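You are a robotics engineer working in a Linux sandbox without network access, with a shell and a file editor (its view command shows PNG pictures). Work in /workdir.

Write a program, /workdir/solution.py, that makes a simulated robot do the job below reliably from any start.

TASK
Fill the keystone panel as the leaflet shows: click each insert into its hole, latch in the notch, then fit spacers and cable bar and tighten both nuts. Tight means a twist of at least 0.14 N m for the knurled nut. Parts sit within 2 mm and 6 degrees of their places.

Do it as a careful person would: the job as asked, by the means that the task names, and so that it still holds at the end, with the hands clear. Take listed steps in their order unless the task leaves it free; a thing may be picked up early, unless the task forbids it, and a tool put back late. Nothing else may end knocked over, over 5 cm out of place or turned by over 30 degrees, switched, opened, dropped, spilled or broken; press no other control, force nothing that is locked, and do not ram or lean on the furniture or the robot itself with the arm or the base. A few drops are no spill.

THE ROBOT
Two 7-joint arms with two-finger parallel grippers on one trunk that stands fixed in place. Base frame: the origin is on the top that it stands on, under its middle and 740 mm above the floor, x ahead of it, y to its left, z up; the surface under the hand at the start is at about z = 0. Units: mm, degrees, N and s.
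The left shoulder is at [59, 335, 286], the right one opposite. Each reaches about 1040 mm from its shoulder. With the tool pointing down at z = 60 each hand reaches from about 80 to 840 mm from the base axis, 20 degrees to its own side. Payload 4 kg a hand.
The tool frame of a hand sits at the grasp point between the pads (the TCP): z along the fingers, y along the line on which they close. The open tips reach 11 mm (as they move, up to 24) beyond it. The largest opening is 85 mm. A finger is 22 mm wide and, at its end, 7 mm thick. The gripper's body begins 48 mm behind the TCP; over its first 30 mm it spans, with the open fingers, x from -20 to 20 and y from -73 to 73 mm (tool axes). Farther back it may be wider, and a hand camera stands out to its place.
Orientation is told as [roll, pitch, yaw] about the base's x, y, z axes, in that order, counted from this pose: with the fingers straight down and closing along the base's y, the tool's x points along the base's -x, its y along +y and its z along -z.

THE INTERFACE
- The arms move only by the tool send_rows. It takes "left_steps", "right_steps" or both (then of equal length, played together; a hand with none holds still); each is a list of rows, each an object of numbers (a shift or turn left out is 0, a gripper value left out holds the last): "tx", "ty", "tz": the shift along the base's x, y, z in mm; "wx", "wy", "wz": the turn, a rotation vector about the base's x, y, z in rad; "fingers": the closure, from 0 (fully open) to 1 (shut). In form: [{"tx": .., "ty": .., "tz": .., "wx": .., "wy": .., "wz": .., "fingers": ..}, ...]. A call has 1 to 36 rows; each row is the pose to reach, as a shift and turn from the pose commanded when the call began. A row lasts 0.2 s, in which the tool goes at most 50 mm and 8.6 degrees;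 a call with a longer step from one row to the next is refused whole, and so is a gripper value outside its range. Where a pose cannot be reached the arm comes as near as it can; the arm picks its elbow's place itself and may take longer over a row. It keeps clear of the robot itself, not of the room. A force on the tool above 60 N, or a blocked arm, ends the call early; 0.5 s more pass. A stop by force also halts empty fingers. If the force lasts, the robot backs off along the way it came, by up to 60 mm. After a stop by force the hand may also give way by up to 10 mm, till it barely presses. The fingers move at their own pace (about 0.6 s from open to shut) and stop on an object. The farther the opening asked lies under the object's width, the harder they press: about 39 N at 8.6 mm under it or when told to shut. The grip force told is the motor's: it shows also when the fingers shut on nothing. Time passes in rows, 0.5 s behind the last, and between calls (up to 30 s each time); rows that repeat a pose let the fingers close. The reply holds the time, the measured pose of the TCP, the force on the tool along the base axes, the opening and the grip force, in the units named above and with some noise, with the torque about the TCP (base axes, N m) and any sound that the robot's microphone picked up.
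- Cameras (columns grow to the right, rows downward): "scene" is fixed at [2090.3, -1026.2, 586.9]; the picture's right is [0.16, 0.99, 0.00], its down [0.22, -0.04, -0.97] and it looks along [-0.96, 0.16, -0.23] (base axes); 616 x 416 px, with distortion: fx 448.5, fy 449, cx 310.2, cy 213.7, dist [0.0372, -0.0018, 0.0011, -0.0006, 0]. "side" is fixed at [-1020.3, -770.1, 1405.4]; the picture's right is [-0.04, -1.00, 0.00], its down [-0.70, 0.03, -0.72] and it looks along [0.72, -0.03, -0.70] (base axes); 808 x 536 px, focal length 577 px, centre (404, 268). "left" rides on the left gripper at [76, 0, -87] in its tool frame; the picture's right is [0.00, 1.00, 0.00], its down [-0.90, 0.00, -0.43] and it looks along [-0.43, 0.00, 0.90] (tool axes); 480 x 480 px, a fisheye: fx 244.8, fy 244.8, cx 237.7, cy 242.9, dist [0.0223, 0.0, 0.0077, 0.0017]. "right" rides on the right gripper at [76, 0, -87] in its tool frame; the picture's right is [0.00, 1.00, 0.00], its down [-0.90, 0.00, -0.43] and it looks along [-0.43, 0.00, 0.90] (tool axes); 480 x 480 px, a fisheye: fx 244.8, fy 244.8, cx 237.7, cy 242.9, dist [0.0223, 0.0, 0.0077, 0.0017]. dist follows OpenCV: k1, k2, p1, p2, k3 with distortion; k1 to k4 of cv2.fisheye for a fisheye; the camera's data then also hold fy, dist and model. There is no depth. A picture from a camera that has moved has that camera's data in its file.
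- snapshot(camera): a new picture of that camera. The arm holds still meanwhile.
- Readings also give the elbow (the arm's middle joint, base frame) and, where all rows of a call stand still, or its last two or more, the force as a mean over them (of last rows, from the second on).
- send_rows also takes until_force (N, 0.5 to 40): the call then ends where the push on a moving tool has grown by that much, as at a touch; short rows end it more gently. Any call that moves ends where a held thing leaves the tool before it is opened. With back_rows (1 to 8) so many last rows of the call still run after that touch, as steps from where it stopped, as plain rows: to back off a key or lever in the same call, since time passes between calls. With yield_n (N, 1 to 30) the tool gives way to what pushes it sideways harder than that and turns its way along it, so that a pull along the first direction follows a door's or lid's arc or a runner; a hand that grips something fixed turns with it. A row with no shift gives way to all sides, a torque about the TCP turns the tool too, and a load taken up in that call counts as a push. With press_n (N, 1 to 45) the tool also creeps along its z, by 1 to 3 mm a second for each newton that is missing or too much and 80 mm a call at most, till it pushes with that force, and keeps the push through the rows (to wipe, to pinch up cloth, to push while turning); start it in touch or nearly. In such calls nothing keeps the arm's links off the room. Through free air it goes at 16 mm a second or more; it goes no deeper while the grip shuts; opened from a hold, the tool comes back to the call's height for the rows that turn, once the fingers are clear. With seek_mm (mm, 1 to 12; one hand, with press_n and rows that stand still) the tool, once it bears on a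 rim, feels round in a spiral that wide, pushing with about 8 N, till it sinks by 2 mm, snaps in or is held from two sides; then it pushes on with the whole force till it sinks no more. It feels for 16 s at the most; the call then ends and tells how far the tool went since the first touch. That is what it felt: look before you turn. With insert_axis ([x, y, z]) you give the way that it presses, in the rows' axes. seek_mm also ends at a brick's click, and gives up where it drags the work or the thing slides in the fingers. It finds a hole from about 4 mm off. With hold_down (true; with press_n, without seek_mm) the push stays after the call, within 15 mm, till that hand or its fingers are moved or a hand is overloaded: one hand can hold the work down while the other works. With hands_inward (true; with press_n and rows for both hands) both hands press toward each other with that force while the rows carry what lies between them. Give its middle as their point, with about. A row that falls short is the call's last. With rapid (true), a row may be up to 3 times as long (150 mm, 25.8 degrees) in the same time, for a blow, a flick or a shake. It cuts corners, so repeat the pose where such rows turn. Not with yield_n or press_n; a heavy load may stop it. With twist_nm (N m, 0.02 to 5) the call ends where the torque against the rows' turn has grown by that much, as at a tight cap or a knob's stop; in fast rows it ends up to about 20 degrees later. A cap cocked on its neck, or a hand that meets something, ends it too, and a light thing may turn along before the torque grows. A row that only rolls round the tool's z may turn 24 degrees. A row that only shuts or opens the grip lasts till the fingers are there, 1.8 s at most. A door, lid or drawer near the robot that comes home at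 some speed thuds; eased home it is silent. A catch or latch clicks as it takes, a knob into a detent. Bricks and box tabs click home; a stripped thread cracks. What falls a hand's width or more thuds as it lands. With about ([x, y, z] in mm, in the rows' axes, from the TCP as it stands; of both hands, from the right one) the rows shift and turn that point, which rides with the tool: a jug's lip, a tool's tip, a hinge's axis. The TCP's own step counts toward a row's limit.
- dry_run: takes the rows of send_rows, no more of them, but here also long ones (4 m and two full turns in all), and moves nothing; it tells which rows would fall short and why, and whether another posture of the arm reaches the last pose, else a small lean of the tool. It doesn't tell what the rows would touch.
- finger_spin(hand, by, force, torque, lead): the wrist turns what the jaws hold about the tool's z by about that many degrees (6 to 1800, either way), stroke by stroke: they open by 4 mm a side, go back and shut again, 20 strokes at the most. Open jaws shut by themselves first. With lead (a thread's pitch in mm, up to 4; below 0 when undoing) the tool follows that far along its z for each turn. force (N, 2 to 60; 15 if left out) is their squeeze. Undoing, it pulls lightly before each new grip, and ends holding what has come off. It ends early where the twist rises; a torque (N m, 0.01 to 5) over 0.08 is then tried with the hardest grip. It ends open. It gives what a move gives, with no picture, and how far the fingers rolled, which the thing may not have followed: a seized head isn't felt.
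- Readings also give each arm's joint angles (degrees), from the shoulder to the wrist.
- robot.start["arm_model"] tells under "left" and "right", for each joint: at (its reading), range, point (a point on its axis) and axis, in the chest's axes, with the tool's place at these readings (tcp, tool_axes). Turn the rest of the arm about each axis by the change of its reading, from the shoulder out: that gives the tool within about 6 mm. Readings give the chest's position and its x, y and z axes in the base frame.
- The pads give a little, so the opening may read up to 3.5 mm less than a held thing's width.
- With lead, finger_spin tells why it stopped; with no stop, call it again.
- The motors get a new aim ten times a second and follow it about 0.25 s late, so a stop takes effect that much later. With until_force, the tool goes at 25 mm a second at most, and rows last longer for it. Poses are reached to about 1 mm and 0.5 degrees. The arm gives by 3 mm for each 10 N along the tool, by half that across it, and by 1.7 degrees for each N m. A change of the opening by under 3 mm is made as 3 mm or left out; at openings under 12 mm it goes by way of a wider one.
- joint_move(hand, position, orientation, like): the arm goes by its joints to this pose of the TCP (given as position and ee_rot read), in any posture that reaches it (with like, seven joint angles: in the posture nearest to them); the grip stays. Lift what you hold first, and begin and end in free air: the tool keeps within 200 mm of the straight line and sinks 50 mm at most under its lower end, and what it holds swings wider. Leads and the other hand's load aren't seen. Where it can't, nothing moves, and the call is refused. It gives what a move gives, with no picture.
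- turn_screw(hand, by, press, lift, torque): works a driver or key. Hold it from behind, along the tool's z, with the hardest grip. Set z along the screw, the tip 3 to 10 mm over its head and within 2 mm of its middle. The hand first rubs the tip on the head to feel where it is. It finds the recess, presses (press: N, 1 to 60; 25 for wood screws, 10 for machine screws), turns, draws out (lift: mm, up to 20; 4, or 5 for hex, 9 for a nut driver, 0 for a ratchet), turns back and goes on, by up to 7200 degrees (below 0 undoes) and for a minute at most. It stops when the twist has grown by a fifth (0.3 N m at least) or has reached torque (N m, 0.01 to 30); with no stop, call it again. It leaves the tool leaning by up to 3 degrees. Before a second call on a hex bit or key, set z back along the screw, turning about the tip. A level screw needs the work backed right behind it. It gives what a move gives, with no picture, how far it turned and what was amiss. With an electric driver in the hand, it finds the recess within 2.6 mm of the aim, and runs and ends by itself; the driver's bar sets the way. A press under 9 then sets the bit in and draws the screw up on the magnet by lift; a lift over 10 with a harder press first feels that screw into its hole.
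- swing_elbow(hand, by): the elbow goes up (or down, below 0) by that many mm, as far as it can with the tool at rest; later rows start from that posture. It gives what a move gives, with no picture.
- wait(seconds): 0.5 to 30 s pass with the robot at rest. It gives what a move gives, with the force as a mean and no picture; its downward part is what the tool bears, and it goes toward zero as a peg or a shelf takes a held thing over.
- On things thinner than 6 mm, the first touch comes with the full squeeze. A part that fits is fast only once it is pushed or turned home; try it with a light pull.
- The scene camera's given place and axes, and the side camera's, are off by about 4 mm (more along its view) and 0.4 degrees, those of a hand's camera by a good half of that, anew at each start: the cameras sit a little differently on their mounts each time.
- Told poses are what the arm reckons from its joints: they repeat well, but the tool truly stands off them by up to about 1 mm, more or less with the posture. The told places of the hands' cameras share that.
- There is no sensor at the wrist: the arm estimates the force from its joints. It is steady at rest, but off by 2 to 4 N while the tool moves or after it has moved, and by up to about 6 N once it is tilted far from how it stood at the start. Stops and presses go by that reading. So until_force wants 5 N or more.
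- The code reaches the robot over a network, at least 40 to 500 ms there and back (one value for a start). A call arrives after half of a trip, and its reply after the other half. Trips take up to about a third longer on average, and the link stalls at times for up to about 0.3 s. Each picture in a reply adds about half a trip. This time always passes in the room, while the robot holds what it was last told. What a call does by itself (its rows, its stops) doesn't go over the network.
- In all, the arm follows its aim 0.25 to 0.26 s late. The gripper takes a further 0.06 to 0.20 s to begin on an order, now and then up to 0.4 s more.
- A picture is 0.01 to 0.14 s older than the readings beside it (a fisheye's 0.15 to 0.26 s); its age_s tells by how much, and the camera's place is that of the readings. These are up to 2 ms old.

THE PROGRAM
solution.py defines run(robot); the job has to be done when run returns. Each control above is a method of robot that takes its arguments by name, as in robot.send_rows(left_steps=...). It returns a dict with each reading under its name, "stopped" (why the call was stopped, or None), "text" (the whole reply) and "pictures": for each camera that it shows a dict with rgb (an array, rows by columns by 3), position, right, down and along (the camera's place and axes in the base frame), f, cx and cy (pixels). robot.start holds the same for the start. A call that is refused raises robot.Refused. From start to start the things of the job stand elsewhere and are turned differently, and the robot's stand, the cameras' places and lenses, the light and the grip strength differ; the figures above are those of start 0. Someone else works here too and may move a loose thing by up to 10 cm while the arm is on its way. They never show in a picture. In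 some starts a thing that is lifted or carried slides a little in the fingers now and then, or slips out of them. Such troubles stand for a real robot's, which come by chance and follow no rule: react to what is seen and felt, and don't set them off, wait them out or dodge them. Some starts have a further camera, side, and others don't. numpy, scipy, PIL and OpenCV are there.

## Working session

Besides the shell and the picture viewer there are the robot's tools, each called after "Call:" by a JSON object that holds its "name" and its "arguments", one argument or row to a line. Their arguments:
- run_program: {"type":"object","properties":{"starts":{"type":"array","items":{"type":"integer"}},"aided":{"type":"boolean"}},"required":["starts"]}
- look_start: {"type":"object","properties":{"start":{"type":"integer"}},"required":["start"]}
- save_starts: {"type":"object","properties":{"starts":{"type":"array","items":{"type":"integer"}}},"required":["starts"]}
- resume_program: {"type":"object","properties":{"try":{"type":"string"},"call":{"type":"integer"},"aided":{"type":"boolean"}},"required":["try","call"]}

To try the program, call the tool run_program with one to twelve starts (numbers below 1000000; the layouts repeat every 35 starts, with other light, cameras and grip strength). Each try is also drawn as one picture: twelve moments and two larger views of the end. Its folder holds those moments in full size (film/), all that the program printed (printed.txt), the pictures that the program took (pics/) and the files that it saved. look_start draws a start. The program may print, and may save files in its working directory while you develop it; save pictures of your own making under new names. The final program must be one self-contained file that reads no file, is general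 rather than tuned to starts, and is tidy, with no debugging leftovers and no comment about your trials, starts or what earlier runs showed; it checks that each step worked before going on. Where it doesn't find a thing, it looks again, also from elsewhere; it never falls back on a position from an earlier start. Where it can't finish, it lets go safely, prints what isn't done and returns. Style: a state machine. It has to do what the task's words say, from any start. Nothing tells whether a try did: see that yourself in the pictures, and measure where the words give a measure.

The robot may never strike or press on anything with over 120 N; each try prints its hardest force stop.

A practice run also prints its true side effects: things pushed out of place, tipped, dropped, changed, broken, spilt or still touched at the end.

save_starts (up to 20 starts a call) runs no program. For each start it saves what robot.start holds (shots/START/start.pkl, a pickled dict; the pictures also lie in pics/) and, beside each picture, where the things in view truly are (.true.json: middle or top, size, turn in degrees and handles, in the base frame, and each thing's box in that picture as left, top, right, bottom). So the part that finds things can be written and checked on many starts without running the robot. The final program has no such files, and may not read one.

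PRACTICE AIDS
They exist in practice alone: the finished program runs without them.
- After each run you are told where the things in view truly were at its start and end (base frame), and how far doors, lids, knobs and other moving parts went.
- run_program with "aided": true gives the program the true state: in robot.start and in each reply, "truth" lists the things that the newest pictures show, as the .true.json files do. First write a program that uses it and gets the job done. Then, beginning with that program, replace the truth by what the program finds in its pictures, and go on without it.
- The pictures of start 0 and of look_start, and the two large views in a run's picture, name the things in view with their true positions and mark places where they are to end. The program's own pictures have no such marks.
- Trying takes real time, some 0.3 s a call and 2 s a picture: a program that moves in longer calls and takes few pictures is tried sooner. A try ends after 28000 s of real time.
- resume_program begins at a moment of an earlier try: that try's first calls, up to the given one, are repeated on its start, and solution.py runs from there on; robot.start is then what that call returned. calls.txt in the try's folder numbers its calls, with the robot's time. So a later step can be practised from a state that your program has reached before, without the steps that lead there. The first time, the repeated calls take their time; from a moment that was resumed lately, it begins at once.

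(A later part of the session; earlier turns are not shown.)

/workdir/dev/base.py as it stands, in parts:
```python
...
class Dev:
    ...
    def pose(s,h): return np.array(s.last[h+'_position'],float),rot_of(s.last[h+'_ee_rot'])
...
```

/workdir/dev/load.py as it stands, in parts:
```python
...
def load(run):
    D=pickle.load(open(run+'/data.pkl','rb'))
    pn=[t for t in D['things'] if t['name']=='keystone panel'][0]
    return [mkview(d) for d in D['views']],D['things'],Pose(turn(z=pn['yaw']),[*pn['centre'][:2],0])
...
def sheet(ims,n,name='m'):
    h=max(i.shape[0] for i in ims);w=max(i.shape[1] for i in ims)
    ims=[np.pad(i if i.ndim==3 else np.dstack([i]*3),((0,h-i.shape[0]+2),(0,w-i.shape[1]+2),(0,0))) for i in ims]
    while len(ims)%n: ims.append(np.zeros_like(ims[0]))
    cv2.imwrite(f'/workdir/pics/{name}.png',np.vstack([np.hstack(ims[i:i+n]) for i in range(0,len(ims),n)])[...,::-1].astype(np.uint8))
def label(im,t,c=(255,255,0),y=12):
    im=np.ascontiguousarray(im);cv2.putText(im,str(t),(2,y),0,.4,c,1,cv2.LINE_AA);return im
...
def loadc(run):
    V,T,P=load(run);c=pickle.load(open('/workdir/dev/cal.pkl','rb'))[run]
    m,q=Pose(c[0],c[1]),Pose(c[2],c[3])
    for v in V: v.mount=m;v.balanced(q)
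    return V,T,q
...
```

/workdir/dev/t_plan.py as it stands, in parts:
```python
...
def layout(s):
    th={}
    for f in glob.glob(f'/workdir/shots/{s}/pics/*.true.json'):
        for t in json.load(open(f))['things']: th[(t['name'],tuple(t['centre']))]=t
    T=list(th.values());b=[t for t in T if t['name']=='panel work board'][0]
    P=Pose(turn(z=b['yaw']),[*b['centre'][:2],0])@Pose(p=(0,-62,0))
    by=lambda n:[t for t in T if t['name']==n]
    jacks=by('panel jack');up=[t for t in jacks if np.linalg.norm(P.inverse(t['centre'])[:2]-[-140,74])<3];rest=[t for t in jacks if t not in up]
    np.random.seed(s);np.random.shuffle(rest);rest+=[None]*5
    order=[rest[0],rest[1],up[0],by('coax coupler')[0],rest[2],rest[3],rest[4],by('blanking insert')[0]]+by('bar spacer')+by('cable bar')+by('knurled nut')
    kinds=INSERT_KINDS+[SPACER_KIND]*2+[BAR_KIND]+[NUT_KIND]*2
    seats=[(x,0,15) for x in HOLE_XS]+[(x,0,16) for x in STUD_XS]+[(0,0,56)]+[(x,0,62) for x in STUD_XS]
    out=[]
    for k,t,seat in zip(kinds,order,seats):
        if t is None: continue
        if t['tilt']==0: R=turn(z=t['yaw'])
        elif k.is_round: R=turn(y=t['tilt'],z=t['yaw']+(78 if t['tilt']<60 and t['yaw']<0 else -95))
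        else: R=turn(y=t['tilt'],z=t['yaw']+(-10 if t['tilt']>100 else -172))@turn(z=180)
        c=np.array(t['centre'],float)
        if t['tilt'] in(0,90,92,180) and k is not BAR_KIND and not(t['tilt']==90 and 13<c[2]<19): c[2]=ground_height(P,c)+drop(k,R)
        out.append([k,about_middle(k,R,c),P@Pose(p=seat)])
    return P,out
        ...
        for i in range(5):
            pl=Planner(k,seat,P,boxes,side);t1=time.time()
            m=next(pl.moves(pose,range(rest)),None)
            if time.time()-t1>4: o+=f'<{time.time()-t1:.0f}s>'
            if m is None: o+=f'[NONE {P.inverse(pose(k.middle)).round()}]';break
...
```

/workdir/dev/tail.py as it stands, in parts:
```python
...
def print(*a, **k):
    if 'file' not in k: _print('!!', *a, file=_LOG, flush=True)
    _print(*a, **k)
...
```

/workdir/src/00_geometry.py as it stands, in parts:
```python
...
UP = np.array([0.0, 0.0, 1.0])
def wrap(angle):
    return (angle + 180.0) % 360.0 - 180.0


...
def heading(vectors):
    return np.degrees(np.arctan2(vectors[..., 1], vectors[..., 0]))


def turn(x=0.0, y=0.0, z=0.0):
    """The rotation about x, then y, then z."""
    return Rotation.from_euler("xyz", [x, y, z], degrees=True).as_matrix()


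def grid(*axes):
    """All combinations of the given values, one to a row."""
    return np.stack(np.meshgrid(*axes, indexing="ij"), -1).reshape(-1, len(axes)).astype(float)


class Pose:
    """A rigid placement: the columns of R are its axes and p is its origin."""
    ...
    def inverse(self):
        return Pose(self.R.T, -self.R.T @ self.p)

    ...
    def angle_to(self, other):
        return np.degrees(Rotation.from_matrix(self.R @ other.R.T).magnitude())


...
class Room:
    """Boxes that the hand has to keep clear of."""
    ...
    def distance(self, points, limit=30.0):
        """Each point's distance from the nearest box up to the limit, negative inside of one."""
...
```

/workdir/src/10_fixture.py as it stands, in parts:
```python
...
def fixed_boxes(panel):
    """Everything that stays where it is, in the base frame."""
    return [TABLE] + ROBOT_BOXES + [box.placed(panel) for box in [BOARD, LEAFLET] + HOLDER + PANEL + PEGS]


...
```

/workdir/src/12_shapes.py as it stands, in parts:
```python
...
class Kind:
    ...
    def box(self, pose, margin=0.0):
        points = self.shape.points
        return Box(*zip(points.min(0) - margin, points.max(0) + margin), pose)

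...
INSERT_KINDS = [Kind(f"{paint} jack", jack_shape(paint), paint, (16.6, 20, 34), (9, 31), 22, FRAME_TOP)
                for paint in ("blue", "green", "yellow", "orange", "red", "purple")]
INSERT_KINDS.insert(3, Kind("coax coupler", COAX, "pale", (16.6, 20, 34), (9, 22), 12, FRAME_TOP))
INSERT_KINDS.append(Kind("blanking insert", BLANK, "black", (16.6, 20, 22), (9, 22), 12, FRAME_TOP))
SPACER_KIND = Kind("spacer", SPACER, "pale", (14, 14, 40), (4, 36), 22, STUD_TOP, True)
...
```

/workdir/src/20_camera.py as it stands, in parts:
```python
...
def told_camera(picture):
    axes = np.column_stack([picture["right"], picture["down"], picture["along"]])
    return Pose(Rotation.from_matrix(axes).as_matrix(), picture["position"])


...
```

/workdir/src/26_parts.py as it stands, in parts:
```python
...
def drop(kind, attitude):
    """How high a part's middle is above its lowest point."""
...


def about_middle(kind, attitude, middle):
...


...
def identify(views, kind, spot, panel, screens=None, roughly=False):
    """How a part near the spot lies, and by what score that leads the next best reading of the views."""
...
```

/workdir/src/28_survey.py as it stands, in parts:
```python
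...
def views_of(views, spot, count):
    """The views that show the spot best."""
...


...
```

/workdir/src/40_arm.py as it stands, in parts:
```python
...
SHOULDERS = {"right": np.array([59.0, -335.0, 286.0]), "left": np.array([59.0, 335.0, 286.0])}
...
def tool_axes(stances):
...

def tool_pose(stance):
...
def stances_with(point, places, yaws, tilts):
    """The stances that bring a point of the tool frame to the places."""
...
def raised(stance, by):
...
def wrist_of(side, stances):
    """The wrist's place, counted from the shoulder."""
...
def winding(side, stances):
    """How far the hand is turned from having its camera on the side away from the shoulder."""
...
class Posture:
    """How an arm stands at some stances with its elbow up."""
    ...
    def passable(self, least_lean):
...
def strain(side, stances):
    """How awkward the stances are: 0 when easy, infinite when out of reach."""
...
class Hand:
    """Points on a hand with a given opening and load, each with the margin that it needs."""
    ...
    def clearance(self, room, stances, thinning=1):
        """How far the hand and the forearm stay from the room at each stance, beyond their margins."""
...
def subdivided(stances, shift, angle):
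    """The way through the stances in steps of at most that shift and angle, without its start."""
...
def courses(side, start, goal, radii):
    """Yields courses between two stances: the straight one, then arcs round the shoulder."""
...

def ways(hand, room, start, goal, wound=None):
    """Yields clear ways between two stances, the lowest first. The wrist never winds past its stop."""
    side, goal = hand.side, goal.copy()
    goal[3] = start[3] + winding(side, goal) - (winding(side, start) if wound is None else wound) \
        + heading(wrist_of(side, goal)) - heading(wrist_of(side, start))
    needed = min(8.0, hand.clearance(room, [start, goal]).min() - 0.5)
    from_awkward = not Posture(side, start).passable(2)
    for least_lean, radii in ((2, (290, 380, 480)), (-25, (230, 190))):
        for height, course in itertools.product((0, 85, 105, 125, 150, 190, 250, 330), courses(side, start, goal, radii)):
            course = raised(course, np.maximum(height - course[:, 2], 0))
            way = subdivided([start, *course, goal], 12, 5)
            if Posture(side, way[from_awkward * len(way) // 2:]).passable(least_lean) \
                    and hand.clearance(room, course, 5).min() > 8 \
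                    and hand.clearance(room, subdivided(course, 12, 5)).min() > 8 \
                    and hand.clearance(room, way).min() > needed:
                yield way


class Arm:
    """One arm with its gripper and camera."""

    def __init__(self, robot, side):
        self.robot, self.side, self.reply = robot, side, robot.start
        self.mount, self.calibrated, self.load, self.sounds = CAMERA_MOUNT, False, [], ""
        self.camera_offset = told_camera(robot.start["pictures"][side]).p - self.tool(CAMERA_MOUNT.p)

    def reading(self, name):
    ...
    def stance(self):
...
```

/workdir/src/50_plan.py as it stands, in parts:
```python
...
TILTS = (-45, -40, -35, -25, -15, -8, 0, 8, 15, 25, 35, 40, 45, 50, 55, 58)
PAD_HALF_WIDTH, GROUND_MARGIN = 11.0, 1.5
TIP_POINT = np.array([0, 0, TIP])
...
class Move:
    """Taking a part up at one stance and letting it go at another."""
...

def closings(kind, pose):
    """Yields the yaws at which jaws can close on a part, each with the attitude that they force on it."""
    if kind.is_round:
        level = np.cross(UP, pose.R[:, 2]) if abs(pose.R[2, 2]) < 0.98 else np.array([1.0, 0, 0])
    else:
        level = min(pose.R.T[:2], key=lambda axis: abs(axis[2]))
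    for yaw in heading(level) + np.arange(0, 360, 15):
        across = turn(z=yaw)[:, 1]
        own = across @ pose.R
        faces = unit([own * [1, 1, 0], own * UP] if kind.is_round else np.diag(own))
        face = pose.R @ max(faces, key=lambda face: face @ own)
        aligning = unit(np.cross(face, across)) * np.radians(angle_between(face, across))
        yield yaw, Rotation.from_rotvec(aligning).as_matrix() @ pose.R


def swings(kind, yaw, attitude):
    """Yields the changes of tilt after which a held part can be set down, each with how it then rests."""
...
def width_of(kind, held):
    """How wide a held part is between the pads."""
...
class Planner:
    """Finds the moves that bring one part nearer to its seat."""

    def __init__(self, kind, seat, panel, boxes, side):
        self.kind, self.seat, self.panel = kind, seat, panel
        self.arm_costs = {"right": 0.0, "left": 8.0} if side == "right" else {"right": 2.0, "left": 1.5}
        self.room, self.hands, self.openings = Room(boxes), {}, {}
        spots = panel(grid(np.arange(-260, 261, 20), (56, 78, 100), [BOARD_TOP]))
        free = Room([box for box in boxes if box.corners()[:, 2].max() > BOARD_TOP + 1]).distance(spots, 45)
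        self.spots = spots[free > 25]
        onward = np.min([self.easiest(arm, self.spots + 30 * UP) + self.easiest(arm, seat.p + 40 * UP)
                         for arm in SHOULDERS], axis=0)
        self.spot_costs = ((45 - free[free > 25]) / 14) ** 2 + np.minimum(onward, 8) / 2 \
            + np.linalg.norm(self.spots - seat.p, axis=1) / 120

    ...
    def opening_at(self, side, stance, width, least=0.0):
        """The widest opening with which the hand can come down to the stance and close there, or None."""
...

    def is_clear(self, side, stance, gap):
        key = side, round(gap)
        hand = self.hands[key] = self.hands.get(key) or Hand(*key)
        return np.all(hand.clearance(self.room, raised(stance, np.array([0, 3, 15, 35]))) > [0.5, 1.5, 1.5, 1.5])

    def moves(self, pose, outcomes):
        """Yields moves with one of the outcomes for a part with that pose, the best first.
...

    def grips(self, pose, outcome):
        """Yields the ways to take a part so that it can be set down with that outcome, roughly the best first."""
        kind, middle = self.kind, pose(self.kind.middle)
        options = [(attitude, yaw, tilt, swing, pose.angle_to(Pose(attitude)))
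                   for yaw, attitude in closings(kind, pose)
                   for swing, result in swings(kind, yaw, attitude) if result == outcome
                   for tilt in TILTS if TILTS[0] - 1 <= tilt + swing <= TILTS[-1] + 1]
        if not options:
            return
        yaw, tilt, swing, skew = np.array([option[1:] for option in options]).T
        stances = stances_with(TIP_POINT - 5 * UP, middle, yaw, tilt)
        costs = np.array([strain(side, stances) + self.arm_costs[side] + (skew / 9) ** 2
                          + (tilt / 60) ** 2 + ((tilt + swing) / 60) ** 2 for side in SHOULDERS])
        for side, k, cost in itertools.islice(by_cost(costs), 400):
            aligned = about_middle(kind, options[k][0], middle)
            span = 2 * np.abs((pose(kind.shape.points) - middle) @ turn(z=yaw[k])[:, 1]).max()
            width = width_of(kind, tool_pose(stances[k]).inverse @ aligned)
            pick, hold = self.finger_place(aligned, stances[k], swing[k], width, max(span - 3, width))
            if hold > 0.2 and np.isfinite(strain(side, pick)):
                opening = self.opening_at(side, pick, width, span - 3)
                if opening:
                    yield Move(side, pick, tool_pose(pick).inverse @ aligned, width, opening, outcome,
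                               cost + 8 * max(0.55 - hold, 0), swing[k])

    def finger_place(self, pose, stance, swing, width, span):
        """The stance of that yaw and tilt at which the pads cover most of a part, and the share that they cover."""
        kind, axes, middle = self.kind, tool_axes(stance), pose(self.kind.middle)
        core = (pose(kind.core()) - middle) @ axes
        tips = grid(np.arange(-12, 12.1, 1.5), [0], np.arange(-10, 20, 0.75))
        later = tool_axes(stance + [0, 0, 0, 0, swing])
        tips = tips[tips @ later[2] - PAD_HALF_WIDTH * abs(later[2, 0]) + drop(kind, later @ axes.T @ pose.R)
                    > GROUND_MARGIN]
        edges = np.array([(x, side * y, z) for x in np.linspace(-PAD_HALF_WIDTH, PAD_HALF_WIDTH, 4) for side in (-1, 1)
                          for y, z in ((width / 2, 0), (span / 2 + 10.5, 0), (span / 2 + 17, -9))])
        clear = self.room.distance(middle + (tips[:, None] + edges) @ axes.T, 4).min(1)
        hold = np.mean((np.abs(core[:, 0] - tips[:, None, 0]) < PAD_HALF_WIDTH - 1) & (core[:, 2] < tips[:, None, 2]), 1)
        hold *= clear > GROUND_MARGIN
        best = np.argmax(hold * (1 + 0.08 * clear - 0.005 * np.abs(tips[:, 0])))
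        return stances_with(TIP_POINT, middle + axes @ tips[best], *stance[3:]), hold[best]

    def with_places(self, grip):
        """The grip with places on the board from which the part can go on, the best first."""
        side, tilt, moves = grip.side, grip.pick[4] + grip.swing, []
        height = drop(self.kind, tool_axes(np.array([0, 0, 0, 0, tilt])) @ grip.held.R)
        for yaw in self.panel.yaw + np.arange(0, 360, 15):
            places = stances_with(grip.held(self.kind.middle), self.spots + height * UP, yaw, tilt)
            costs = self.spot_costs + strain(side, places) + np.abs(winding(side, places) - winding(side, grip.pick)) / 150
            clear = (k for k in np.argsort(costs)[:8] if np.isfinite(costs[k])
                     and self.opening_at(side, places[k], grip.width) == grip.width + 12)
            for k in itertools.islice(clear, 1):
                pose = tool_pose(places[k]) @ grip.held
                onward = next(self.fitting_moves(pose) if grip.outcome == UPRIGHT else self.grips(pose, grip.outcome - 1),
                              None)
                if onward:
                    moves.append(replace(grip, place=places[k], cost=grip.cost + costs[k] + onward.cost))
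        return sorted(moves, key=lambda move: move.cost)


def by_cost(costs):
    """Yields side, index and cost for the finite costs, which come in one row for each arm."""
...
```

```bash
cd /workdir && cat > dev/dbg.py <<'E'
import sys
exec(open('/workdir/dev/t_plan.py').read().split("if __name__")[0])
def probe(s,i,pose=None,filled=0):
    P,parts=layout(s);k,p0,seat=parts[i];pose=pose or p0
    boxes=fixed_boxes(P)+[q[0].box(q[2] if j<filled else q[1],1) for j,q in enumerate(parts) if j!=i]
    room=Room(boxes);m=pose(k.middle);res=[]
    base=heading(min(pose.R.T[:2], key=lambda a: abs(a[2])))
    for side in SHOULDERS:
      for yaw in base+np.arange(0,360,7.5):
        across=turn(z=yaw)[:,1];span=2*np.abs((pose(k.shape.points)-m)@across).max()
        hand=Hand(side,span+4)
        for tilt in range(-45,60,5):
            st=stances_with(TIP_POINT-5*UP,m,yaw,tilt)
            if not np.isfinite(strain(side,st)): continue
            ax=tool_axes(st);tips=grid((-6,-3,0,3,6),[0],(-2,1,4))
            core=(pose(k.core())-m)@ax
            hold=np.mean((np.abs(core[:,0]-tips[:,None,0])<10)&(core[:,2]<tips[:,None,2]),1)
            sts=stances_with(TIP_POINT,m+tips@ax.T,yaw,tilt)[hold>0.25]
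            if not len(sts) or hand.clearance(room,sts,9).max()<-3: continue
            c=hand.clearance(room,sts);j=c.argmax()
            d=room.distance(tool_pose(sts[j])(hand.points))-hand.margins
            res.append((c[j],side,round(wrap(yaw)),tilt,round(hold[hold>.25][j],2),round(float(strain(side,sts[j])),1),round(span),hand.points[d.argmin()].round()))
    res.sort(key=lambda r:-r[0]);print(k.name,m)
    for r in res[:14]: print(' ',round(float(r[0]),1),*r[1:])
V,T,P=loadc('/workdir/runs/015_start84');k=INSERT_KINDS[6];spot=np.array([124,-279,10.])
s=identify(views_of(V,spot,4),k,spot,P);print(s.pose(k.middle),s.pose.R.round(2),s.edges)
probe(14,4,s.pose);probe(14,4,s.pose,4)
k=INSERT_KINDS[7];probe(7,7,about_middle(k,turn(z=150)@turn(x=180),np.array([63,-12,11.])))
E
time python dev/dbg.py
```

```text
[ 124.1  -279.47    8.87] [[ 0.   -0.81  0.59]
 [-0.01 -0.59 -0.81]
 [ 1.   -0.   -0.01]] 0.5821322608352004
orange jack [ 124.1  -279.47    8.87]
  6.2 left -129 -25 0.38 0.2 38 [ 11. -28.  24.]
  6.1 left -136 -25 0.38 0.0 36 [ 11. -27.  24.]
  6.1 left -136 -20 0.34 0.0 36 [-60. -12. -80.]
  5.3 left -121 -25 0.41 0.7 39 [11. 35. 15.]
  4.0 left -144 -20 0.28 0.0 34 [-60.   0. -80.]
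  4.0 left -129 -20 0.34 0.1 38 [11. 34. 15.]
  3.8 left -129 -30 0.39 0.3 38 [ 20. -28. -61.]
  3.6 left -144 -25 0.36 0.0 34 [ 20. -41. -48.]
  1.8 left -114 -25 0.53 1.4 39 [-60. -25. -80.]
  1.7 left -136 -15 0.27 0.0 36 [-60. -12. -80.]
  1.4 left -151 -20 0.31 0.0 36 [ 20. -43. -48.]
  1.4 left -121 -20 0.32 0.4 39 [11. 35. 15.]
  1.2 left -136 -30 0.37 0.0 36 [ 20. -27. -61.]
  -0.1 left -106 -25 0.4 2.3 39 [11. 35. 15.]
orange jack [ 124.1  -279.47    8.87]
  6.1 left -136 -25 0.38 0.0 36 [ 11. -27.  24.]
  4.4 left -136 -20 0.49 0.0 36 [ 11. -27.  24.]
  4.0 left -144 -20 0.28 0.0 34 [-60.   0. -80.]
  3.6 left -144 -25 0.36 0.0 34 [ 20. -41. -48.]
  1.7 left -136 -15 0.27 0.0 36 [-60. -12. -80.]
  1.4 left -151 -20 0.31 0.0 36 [ 20. -43. -48.]
  0.8 left -129 -20 0.32 0.1 38 [ 20.  66. -28.]
  0.7 left -136 -30 0.37 0.0 36 [ 20.  20. -38.]
  0.4 left -129 -25 0.51 0.2 38 [ 20.  66. -38.]
  -0.4 left -151 -25 0.48 0.0 36 [ 20. -43. -48.]
  -0.4 left -144 -15 0.28 0.0 34 [ 11. -26.  18.]
  -1.0 left -129 -15 0.25 0.0 38 [ 20.  66. -28.]
  -1.0 left -144 -30 0.36 0.0 34 [ 20. -41. -48.]
  -1.4 left -151 -15 0.36 0.0 36 [-60.  25. -80.]
blanking insert [ 63. -12.  11.]
  1.1 right -180 -30 0.27 0.0 25 [-48. -25. -80.]
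  1.1 left -180 -30 0.27 0.0 25 [-48. -25. -80.]
  0.9 right 0 35 0.27 0.9 25 [-11. -28.  10.]
  0.9 left 0 35 0.27 0.8 25 [-11. -28.  10.]
  0.4 right 0 30 0.28 0.8 25 [-11. -28.  15.]
  0.4 left 0 30 0.28 0.6 25 [-11. -28.  15.]
  0.3 right -8 35 0.4 1.0 26 [11. 15. 24.]
  0.3 left -8 35 0.4 0.7 26 [11. 15. 24.]
  0.1 right 172 -35 0.4 0.0 26 [101. -17. -97.]
  0.1 left 172 -35 0.4 0.0 26 [101. -17. -97.]
  0.1 right 165 -35 0.4 0.0 26 [ 11. -28.  15.]
  0.1 right -15 35 0.4 1.3 26 [-11.  28.  15.]
  0.1 left 165 -35 0.4 0.0 26 [ 11. -28.  15.]
  0.1 left -15 35 0.4 0.8 26 [-11.  28.  15.]
real	0m10.940s
user	0m10.990s
sys	0m0.144s
```

```bash
cd /workdir && python - <<'E'
def sub(f,a,b,n=1):
    s=open(f).read(); assert a in s,(f,a); open(f,'w').write(s.replace(a,b,n))
sub('src/12_shapes.py','BLANK, "black", (16.6, 20, 22), (9, 22), 12','BLANK, "black", (16.6, 20, 22), (5, 22), 12')
f='src/50_plan.py'
sub(f,'''def closings(kind, pose):''','''def closings(kind, pose, step):''')
sub(f,"for yaw in heading(level) + np.arange(0, 360, 15):","for yaw in heading(level) + np.arange(0, 360, step):")
s=open(f).read()
a=s.index('    def grips(self, pose, outcome):');b=s.index('    def with_places(self, grip):')
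s=s[:a]+'''    def grips(self, pose, outcome):
        """Yields the ways to take a part so that it can be set down with that outcome, roughly the best first."""
        kind, middle = self.kind, pose(self.kind.middle)
        step, tilts, count = (7.5, range(-45, 59, 5), 2500) if self.thorough else (15, TILTS, 200)
        options = [(attitude, yaw, tilt, swing, pose.angle_to(Pose(attitude)))
                   for yaw, attitude in closings(kind, pose, step)
                   for swing, result in swings(kind, yaw, attitude) if result == outcome
                   for tilt in tilts if TILTS[0] - 1 <= tilt + swing <= TILTS[-1] + 1]
        if not options:
            return
        yaw, tilt, swing, skew = np.array([option[1:] for option in options]).T
        stances = stances_with(TIP_POINT - 5 * UP, middle, yaw, tilt)
        costs = np.array([strain(side, stances) + self.arm_costs[side] + (skew / 9) ** 2
                          + (tilt / 60) ** 2 + ((tilt + swing) / 60) ** 2 for side in SHOULDERS])
        for side, k, cost in itertools.islice(by_cost(costs), count):
            aligned = about_middle(kind, options[k][0], middle)
            span = 2 * np.abs((pose(kind.shape.points) - middle) @ turn(z=yaw[k])[:, 1]).max()
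            width = width_of(kind, tool_pose(stances[k]).inverse @ aligned)
            if self.hand(side, width).clearance(self.room, stances[k], 9) < -16:
                continue
            for pick, hold in self.finger_places(aligned, stances[k], swing[k], width, max(span - 3, width)):
                opening = np.isfinite(strain(side, pick)) and self.opening_at(side, pick, width, span - 3)
                if opening:
                    yield Move(side, pick, tool_pose(pick).inverse @ aligned, width, opening, outcome,
                               cost + 8 * max(0.55 - hold, 0), swing[k])
                    break

    def finger_places(self, pose, stance, swing, width, span):
        """Yields stances of that yaw and tilt, each with the share of a part that the pads cover, the fullest first."""
        kind, axes, middle = self.kind, tool_axes(stance), pose(self.kind.middle)
        core = (pose(kind.core()) - middle) @ axes
        tips = grid(np.arange(-12, 12.1, 1.5), [0], np.arange(-10, 20, 0.75))
        later = tool_axes(stance + [0, 0, 0, 0, swing])
        hold = np.mean((np.abs(core[:, 0] - tips[:, None, 0]) < PAD_HALF_WIDTH - 1) & (core[:, 2] < tips[:, None, 2]), 1)
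        room_later = tips @ later[2] - PAD_HALF_WIDTH * abs(later[2, 0]) + drop(kind, later @ axes.T @ pose.R)
        tips, hold = (values[(hold > 0.2) & (room_later > GROUND_MARGIN)] for values in (tips, hold))
        inner, outer = width / 2, span / 2 + 3.5
        edges = [(x, y, 0) for x in (-11, -4, 4, 11) for y in (inner, outer + 7)] \\
            + [(x, y, z) for x in (-11, 11) for y in (inner, outer + 13.5) for z in (-9, -15, -22)]
        edges = np.vstack([edges, np.multiply(edges, (1, -1, 1))])
        clear = self.room.distance(middle + (tips[:, None] + edges) @ axes.T, 6).min(1) if len(tips) else hold
        for care in (0.08, 0.5, 3)[:3 * (clear > GROUND_MARGIN).any()]:
            best = np.argmax(hold * (clear > GROUND_MARGIN) * (1 + care * np.minimum(clear, 4 + 4 * care)
                                                               - 0.005 * np.abs(tips[:, 0]))
                             * np.exp(-0.1 * (care > 1) * tips[:, 2]))
            yield stances_with(TIP_POINT, middle + axes @ tips[best], *stance[3:]), hold[best]

'''+s[b:]
s=s.replace('''    def is_clear(self, side, stance, gap):
        key = side, round(gap)
        hand = self.hands[key] = self.hands.get(key) or Hand(*key)
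        return np.all(hand.clearance(self.room, raised(stance, np.array([0, 3, 15, 35]))) > [0.5, 1.5, 1.5, 1.5])
''','''    def hand(self, side, gap):
        key = side, round(gap)
        self.hands[key] = self.hands.get(key) or Hand(*key)
        return self.hands[key]

    def is_clear(self, side, stance, gap):
        clearance = self.hand(side, gap).clearance(self.room, raised(stance, np.array([0, 3, 15, 35])))
        return np.all(clearance > [0.5, 1.5, 1.5, 1.5])
''')
s=s.replace('''    def __init__(self, kind, seat, panel, boxes, side):
        self.kind, self.seat, self.panel = kind, seat, panel
        self.arm_costs = {"right": 0.0, "left": 8.0} if side == "right" else {"right": 2.0, "left": 1.5}
''','''    def __init__(self, kind, seat, panel, boxes, arm_costs, thorough=False):
        self.kind, self.seat, self.panel, self.arm_costs, self.thorough = kind, seat, panel, arm_costs, thorough
''')
open(f,'w').write(s)
f='dev/t_plan.py'
sub(f,'''pl=Planner(k,seat,P,boxes,side);t1=time.time()
            m=next(pl.moves(pose,range(rest)),None)
''','''t1=time.time();ac={"right": 0.0, "left": 8.0} if side == "right" else {"right": 2.0, "left": 1.5}
            m=next(Planner(k,seat,P,boxes,ac).moves(pose,range(rest)),None)
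            if m is None: o+='T';m=next(Planner(k,seat,P,boxes,ac,True).moves(pose,range(4)),None)
''')
sub(f,"        c=np.array(t['centre'],float)\n","        if t['tilt']==180 and not k.is_round: R=turn(z=t['yaw'])@turn(x=180)\n        c=np.array(t['centre'],float)\n")
E
(python dev/t_plan.py "[14,24]" > /tmp/a.txt 2>&1 & python dev/t_plan.py "[7,30,5]" > /tmp/b.txt 2>&1; wait; cat /tmp/a.txt /tmp/b.txt)
```

```text
14: blu<7s>[2 -40>50 c8]<4s>[1 -35>55 c16][L0 -7>-7 c13] gre[L2 -8>-8][1 -35>55 c8][L0 c8] yel[L0] coa[L0] oraT<28s>[NONE [-85. -60.   8.]] red[2 -15>-15][1 -40>50 c14][L0 c9] pur[2 -8>-8 c9][1 -40>50 c10][0 -13>-13 c5] bla[2 8>8][1 -35>55 c9][0 -13>-13 c4] spa[1 -25>-25 c9][L0 c8] spa[0 -7>-7 c4] cab[L0 c8] nut<5s>[1 -8>-8][L0 c8] nut[L1 8>8 c11][0 c6] 25 66s
24: blu[2 -25>-25][1 -45>45 c16][L0 c9] gre<4s>[L2 0>0][L1 -35>55 c12][L0] yel[L0 7>7 c3] coa[0 -13>-13 c6] ora[1 -35>55 c9][0 -7>-7] red[1 -40>50 c9][0 -7>-7] bla[2 -25>-25][1 -35>55][0 -7>-7] spa[1 -8>-8 c11][L0 7>7 c9] spa[0 -7>-7] cab[0 -7>-7] nut[1 0>0 c13][L0 c9] nut 22 20s
7: blu[1 -40>50][0 -7>-7] gre[2 -8>-8][1 -40>50][0 -7>-7] yel[0 -7>-7] coa ora<5s>[2 -8>-8][1 -40>50] red[1 -40>50] pur<5s>[2 0>0][1 -40>50] blaT<69s>[NONE [-307.   88.   11.]] spa[0 -7>-7] spa[0 7>7] cab nut nut 20 84s
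30: blu[1 -35>55 c13][L0 c8] gre[L2 -15>-15][L1 -40>50 c8][L0] yel[L0] coa[L0] ora<7s>[L2 -8>-8][1 -40>50 c8][0 -7>-7 c3] red[2 -15>-15][1 -40>50][0 -7>-7] pur[2 -45>-45 c18][1 -40>50][0 -7>-7] bla[1 -35>55 c8][0 -7>-7] spa[1 0>0 c11][L0 c8] spa[0 -7>-7 c3] cab[0 -7>-7 c3] nut[1 -8>-8 c10][L0 c8] nut[1 -15>-15] 26 20s
5: blu[1 -40>50] gre[2 -15>-15][1 -40>50] yel coa ora[1 -40>50] red[2 -8>-8][1 -40>50] pur[2 8>-18][1 -40>50] bla[2 -15>-15][1 -35>55] spa[0 13>13 c6] spa[0 7>7] cab nut[L0 c8] nut 23 10s
```

```bash
cd /workdir && python - <<'E'
f='src/50_plan.py'
s=open(f).read()
a=s.index('''            if self.hand(side, width).clearance(self.room, stances[k], 9) < -16:''');b=s.index('    def with_places(self, grip):')
s=s[:a]+'''            for pick, hold in self.finger_places(side, aligned, stances[k], swing[k], width, max(span - 3, width)):
                opening = self.opening_at(side, pick, width, span - 3)
                if opening:
                    yield Move(side, pick, tool_pose(pick).inverse @ aligned, width, opening, outcome,
                               cost + 8 * max(0.55 - hold, 0), swing[k])
                    break

    def finger_places(self, side, pose, stance, swing, width, span):
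        """The best few stances of that yaw and tilt, each with the share of a part that the pads cover."""
        kind, axes, middle, hand = self.kind, tool_axes(stance), pose(self.kind.middle), self.hand(side, span + 7)
        if hand.clearance(self.room, stance, 9) < -16:
            return []
        core = (pose(kind.core()) - middle) @ axes
        tips = grid(np.arange(-12, 12.1, 1.5), [0], np.arange(-10, 20, 0.75))
        later = tool_axes(stance + [0, 0, 0, 0, swing])
        hold = np.mean((np.abs(core[:, 0] - tips[:, None, 0]) < PAD_HALF_WIDTH - 1) & (core[:, 2] < tips[:, None, 2]), 1)
        room_later = tips @ later[2] - PAD_HALF_WIDTH * abs(later[2, 0]) + drop(kind, later @ axes.T @ pose.R)
        tips, hold = (values[(hold > 0.2) & (room_later > GROUND_MARGIN)] for values in (tips, hold))
        if not len(tips):
            return []
        edges = [(x, y, 0) for x in (-11, -4, 4, 11) for y in (width / 2, span / 2 + 10.5)] \\
            + [(x, y, z) for x in (-11, 11) for y in (width / 2, span / 2 + 17) for z in (-9, -15, -22)]
        edges = np.vstack([edges, np.multiply(edges, (1, -1, 1))])
        clear = self.room.distance(middle + (tips[:, None] + edges) @ axes.T, 4).min(1)
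        stances = stances_with(TIP_POINT, middle + tips @ axes.T, *stance[3:])
        order = np.argsort(-hold * (1 + 0.08 * clear - 0.005 * np.abs(tips[:, 0])))
        order = order[((clear > GROUND_MARGIN) & np.isfinite(strain(side, stances)))[order]]
        if self.thorough and len(order):
            order = order[::len(order) // 24 + 1]
            order = order[hand.clearance(self.room, stances[order], 2) > 1]
        return [(stances[k], hold[k]) for k in order[::len(order) // 3 + 1]]

'''+s[b:]
open(f,'w').write(s)
E
cat > dev/dbg.py <<'E'
import sys
exec(open('/workdir/dev/t_plan.py').read().split("if __name__")[0])
LEVEL=2
def probe(s,i,filled=0):
    P,parts=layout(s);k,pose,seat=parts[i]
    boxes=fixed_boxes(P)+[q[0].box(q[2] if j<filled else q[1],1) for j,q in enumerate(parts) if j!=i]
    pl=Planner(k,seat,P,boxes,{'right':0,'left':8},True)
    for out in (1,2,3):
        t=time.time();G=list(itertools.islice(pl.grips(pose,out),8));print(out,len(G),round(time.time()-t))
        for g in G[:5]:
            W=pl.with_places(g);print('  ',g.side,g.pick.round(),round(g.swing),round(g.cost,1),g.opening,len(W))
    t=time.time();m=next(pl.moves(pose,range(4)),None);print(m and (m.side,m.outcome,m.pick,m.place),time.time()-t)
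probe(*eval(sys.argv[1]))
E
(python dev/dbg.py 14,4,4 > /tmp/a.txt 2>&1 & python dev/dbg.py 7,7,7 > /tmp/b.txt 2>&1; wait; uniq -c /tmp/a.txt; uniq -c /tmp/b.txt)
```

```text
      1 1 0 0
      1 2 8 2
      1    left [ 128. -276.   28. -142.  -20.] 0 8.2 46.00000000000001 15
      1    left [ 123. -279.   28. -142.  -25.] 0 9.2 46.00000000000001 11
      1    left [ 128. -276.   31. -142.  -30.] 0 10.0 41.00000000000001 11
      1    left [ 128. -277.   29.  210.  -20.] 0 9.2 46.00000000000001 15
      1    left [ 128. -275.   28. -134.  -20.] 0 8.9 46.000000000000014 13
      1 3 0 0
     24 no way left 2
      1 None 33.95059370994568
      1 1 0 0
      1 2 0 1
      1 3 8 2
      1    right [ 77. -14.  31. 352.  50.] 0 11.2 34.63583058575234 12
      1    right [ 77. -14.  30. 352.  55.] 0 11.7 34.63583058575234 10
      1    right [ 78. -12.  30. 360.  45.] 0 15.0 34.274097914175 12
      1    right [ 79. -12.  30. 360.  50.] 0 15.9 34.274097914175 12
      1    right [ 79. -12.  28. 360.  55.] 0 15.9 34.274097914175 7
     15 no way right 3
      9 no way left 3
      1 None 55.487964153289795
```

```bash
cd /workdir && python - <<'E'
f='src/40_arm.py'
s=open(f).read()
a=s.index('def ways(hand, room, start, goal, wound=None):');b=s.index('class Arm:')
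s=s[:a]+'''def doorway(hand, room, stance, needed):
    """The stance itself if the hand can rise freely from it, else one beside it from which it can."""
    def headroom(stance):
        return hand.clearance(room, raised(stance, np.array([30, 55, 80, 120]))).min()
    if headroom(stance) > 9:
        return stance
    asides = [stance + np.r_[turn(z=bearing) @ [50, 0, 15], 0, 0] for bearing in range(0, 360, 30)]
    return max((aside for aside in asides if Posture(hand.side, aside).passable(2)
                and hand.clearance(room, subdivided([stance, aside], 10, 5)).min() > needed), key=headroom, default=stance)


def ways(hand, room, start, goal, wound=None):
    """Yields clear ways between two stances, the lowest first. The wrist never winds past its stop."""
    side, goal = hand.side, goal.copy()
    goal[3] = start[3] + winding(side, goal) - (winding(side, start) if wound is None else wound) \\
        + heading(wrist_of(side, goal)) - heading(wrist_of(side, start))
    needed = min(8.0, hand.clearance(room, [start, goal]).min() - 0.5)
    first, last = (doorway(hand, room, stance, needed) for stance in (start, goal))
    from_awkward = not Posture(side, start).passable(2)
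    for least_lean, radii in ((2, (290, 380, 480)), (-25, (230, 190))):
        for height, course in itertools.product((0, 85, 105, 125, 150, 190, 250, 330), courses(side, first, last, radii)):
            course = raised(course, np.maximum(height - course[:, 2], 0))
            way = subdivided([start, first, *course, last, goal], 12, 5)
            if Posture(side, way[from_awkward * len(way) // 2:]).passable(least_lean) \\
                    and hand.clearance(room, course, 5).min() > 8 \\
                    and hand.clearance(room, subdivided(course, 12, 5)).min() > 8 \\
                    and hand.clearance(room, way).min() > needed:
                yield way


'''+s[b:]
open(f,'w').write(s)
E
(python dev/dbg.py 14,4,4 > /tmp/a.txt 2>&1 & python dev/dbg.py 7,7,7 > /tmp/b.txt 2>&1; wait; uniq -c /tmp/a.txt | tail -3; uniq -c /tmp/b.txt| tail -3)
```

```text
      1    left [ 128. -275.   28. -134.  -20.] 0 8.9 46.000000000000014 13
      1 3 0 0
      1 ('left', 2, array([ 128.47, -275.51,   28.26, -142.  ,  -20.  ]), array([ 296.92, -250.35,   42.26,  255.  ,  -20.  ])) 4.562068700790405
      1    right [ 79. -12.  30. 360.  50.] 0 15.9 34.274097914175 12
      1    right [ 79. -12.  28. 360.  55.] 0 15.9 34.274097914175 7
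      1 ('right', 3, array([ 77.18, -13.87,  30.83, 352.5 ,  50.  ]), array([520.11, -32.11,  44.83, 315.  ,  50.  ])) 4.995370149612427
```

```bash
cd /workdir && python - <<'E'
exec(open('/workdir/dev/load.py').read())
ims=[]
for s in (0,1,7,12,14,17,20,24,25,28,30,34):
    d=pickle.load(open(f'shots/{s}/start.pkl','rb'))['pictures'];c='side' if 'side' in d else 'scene';d=d[c]
    cam=told_camera(d);im=np.ascontiguousarray(d['rgb'])
    def pr(p):
        q=cam.inverse(p);return q[...,:2]/q[...,2:]*d['f']+[d['cx'],d['cy']]
    for p in ((377,653),(213,-758)):
        a,b=pr(np.array([[*p,0],[*p,310.]])).round().astype(int);cv2.line(im,tuple(a),tuple(b),(255,0,255),3)
    u=pr(np.array([300,-50,100.]));k=1.0*np.linalg.norm(cam.p-[300,-50,100])/d['f']/6.0
    M=np.array([[k,0,165-k*u[0]],[0,k,120-k*u[1]]]);ims.append(label(cv2.warpAffine(im,M,(330,240),flags=cv2.INTER_AREA),(s,c)))
sheet(ims,4)
E
```

```text
(no output)
```

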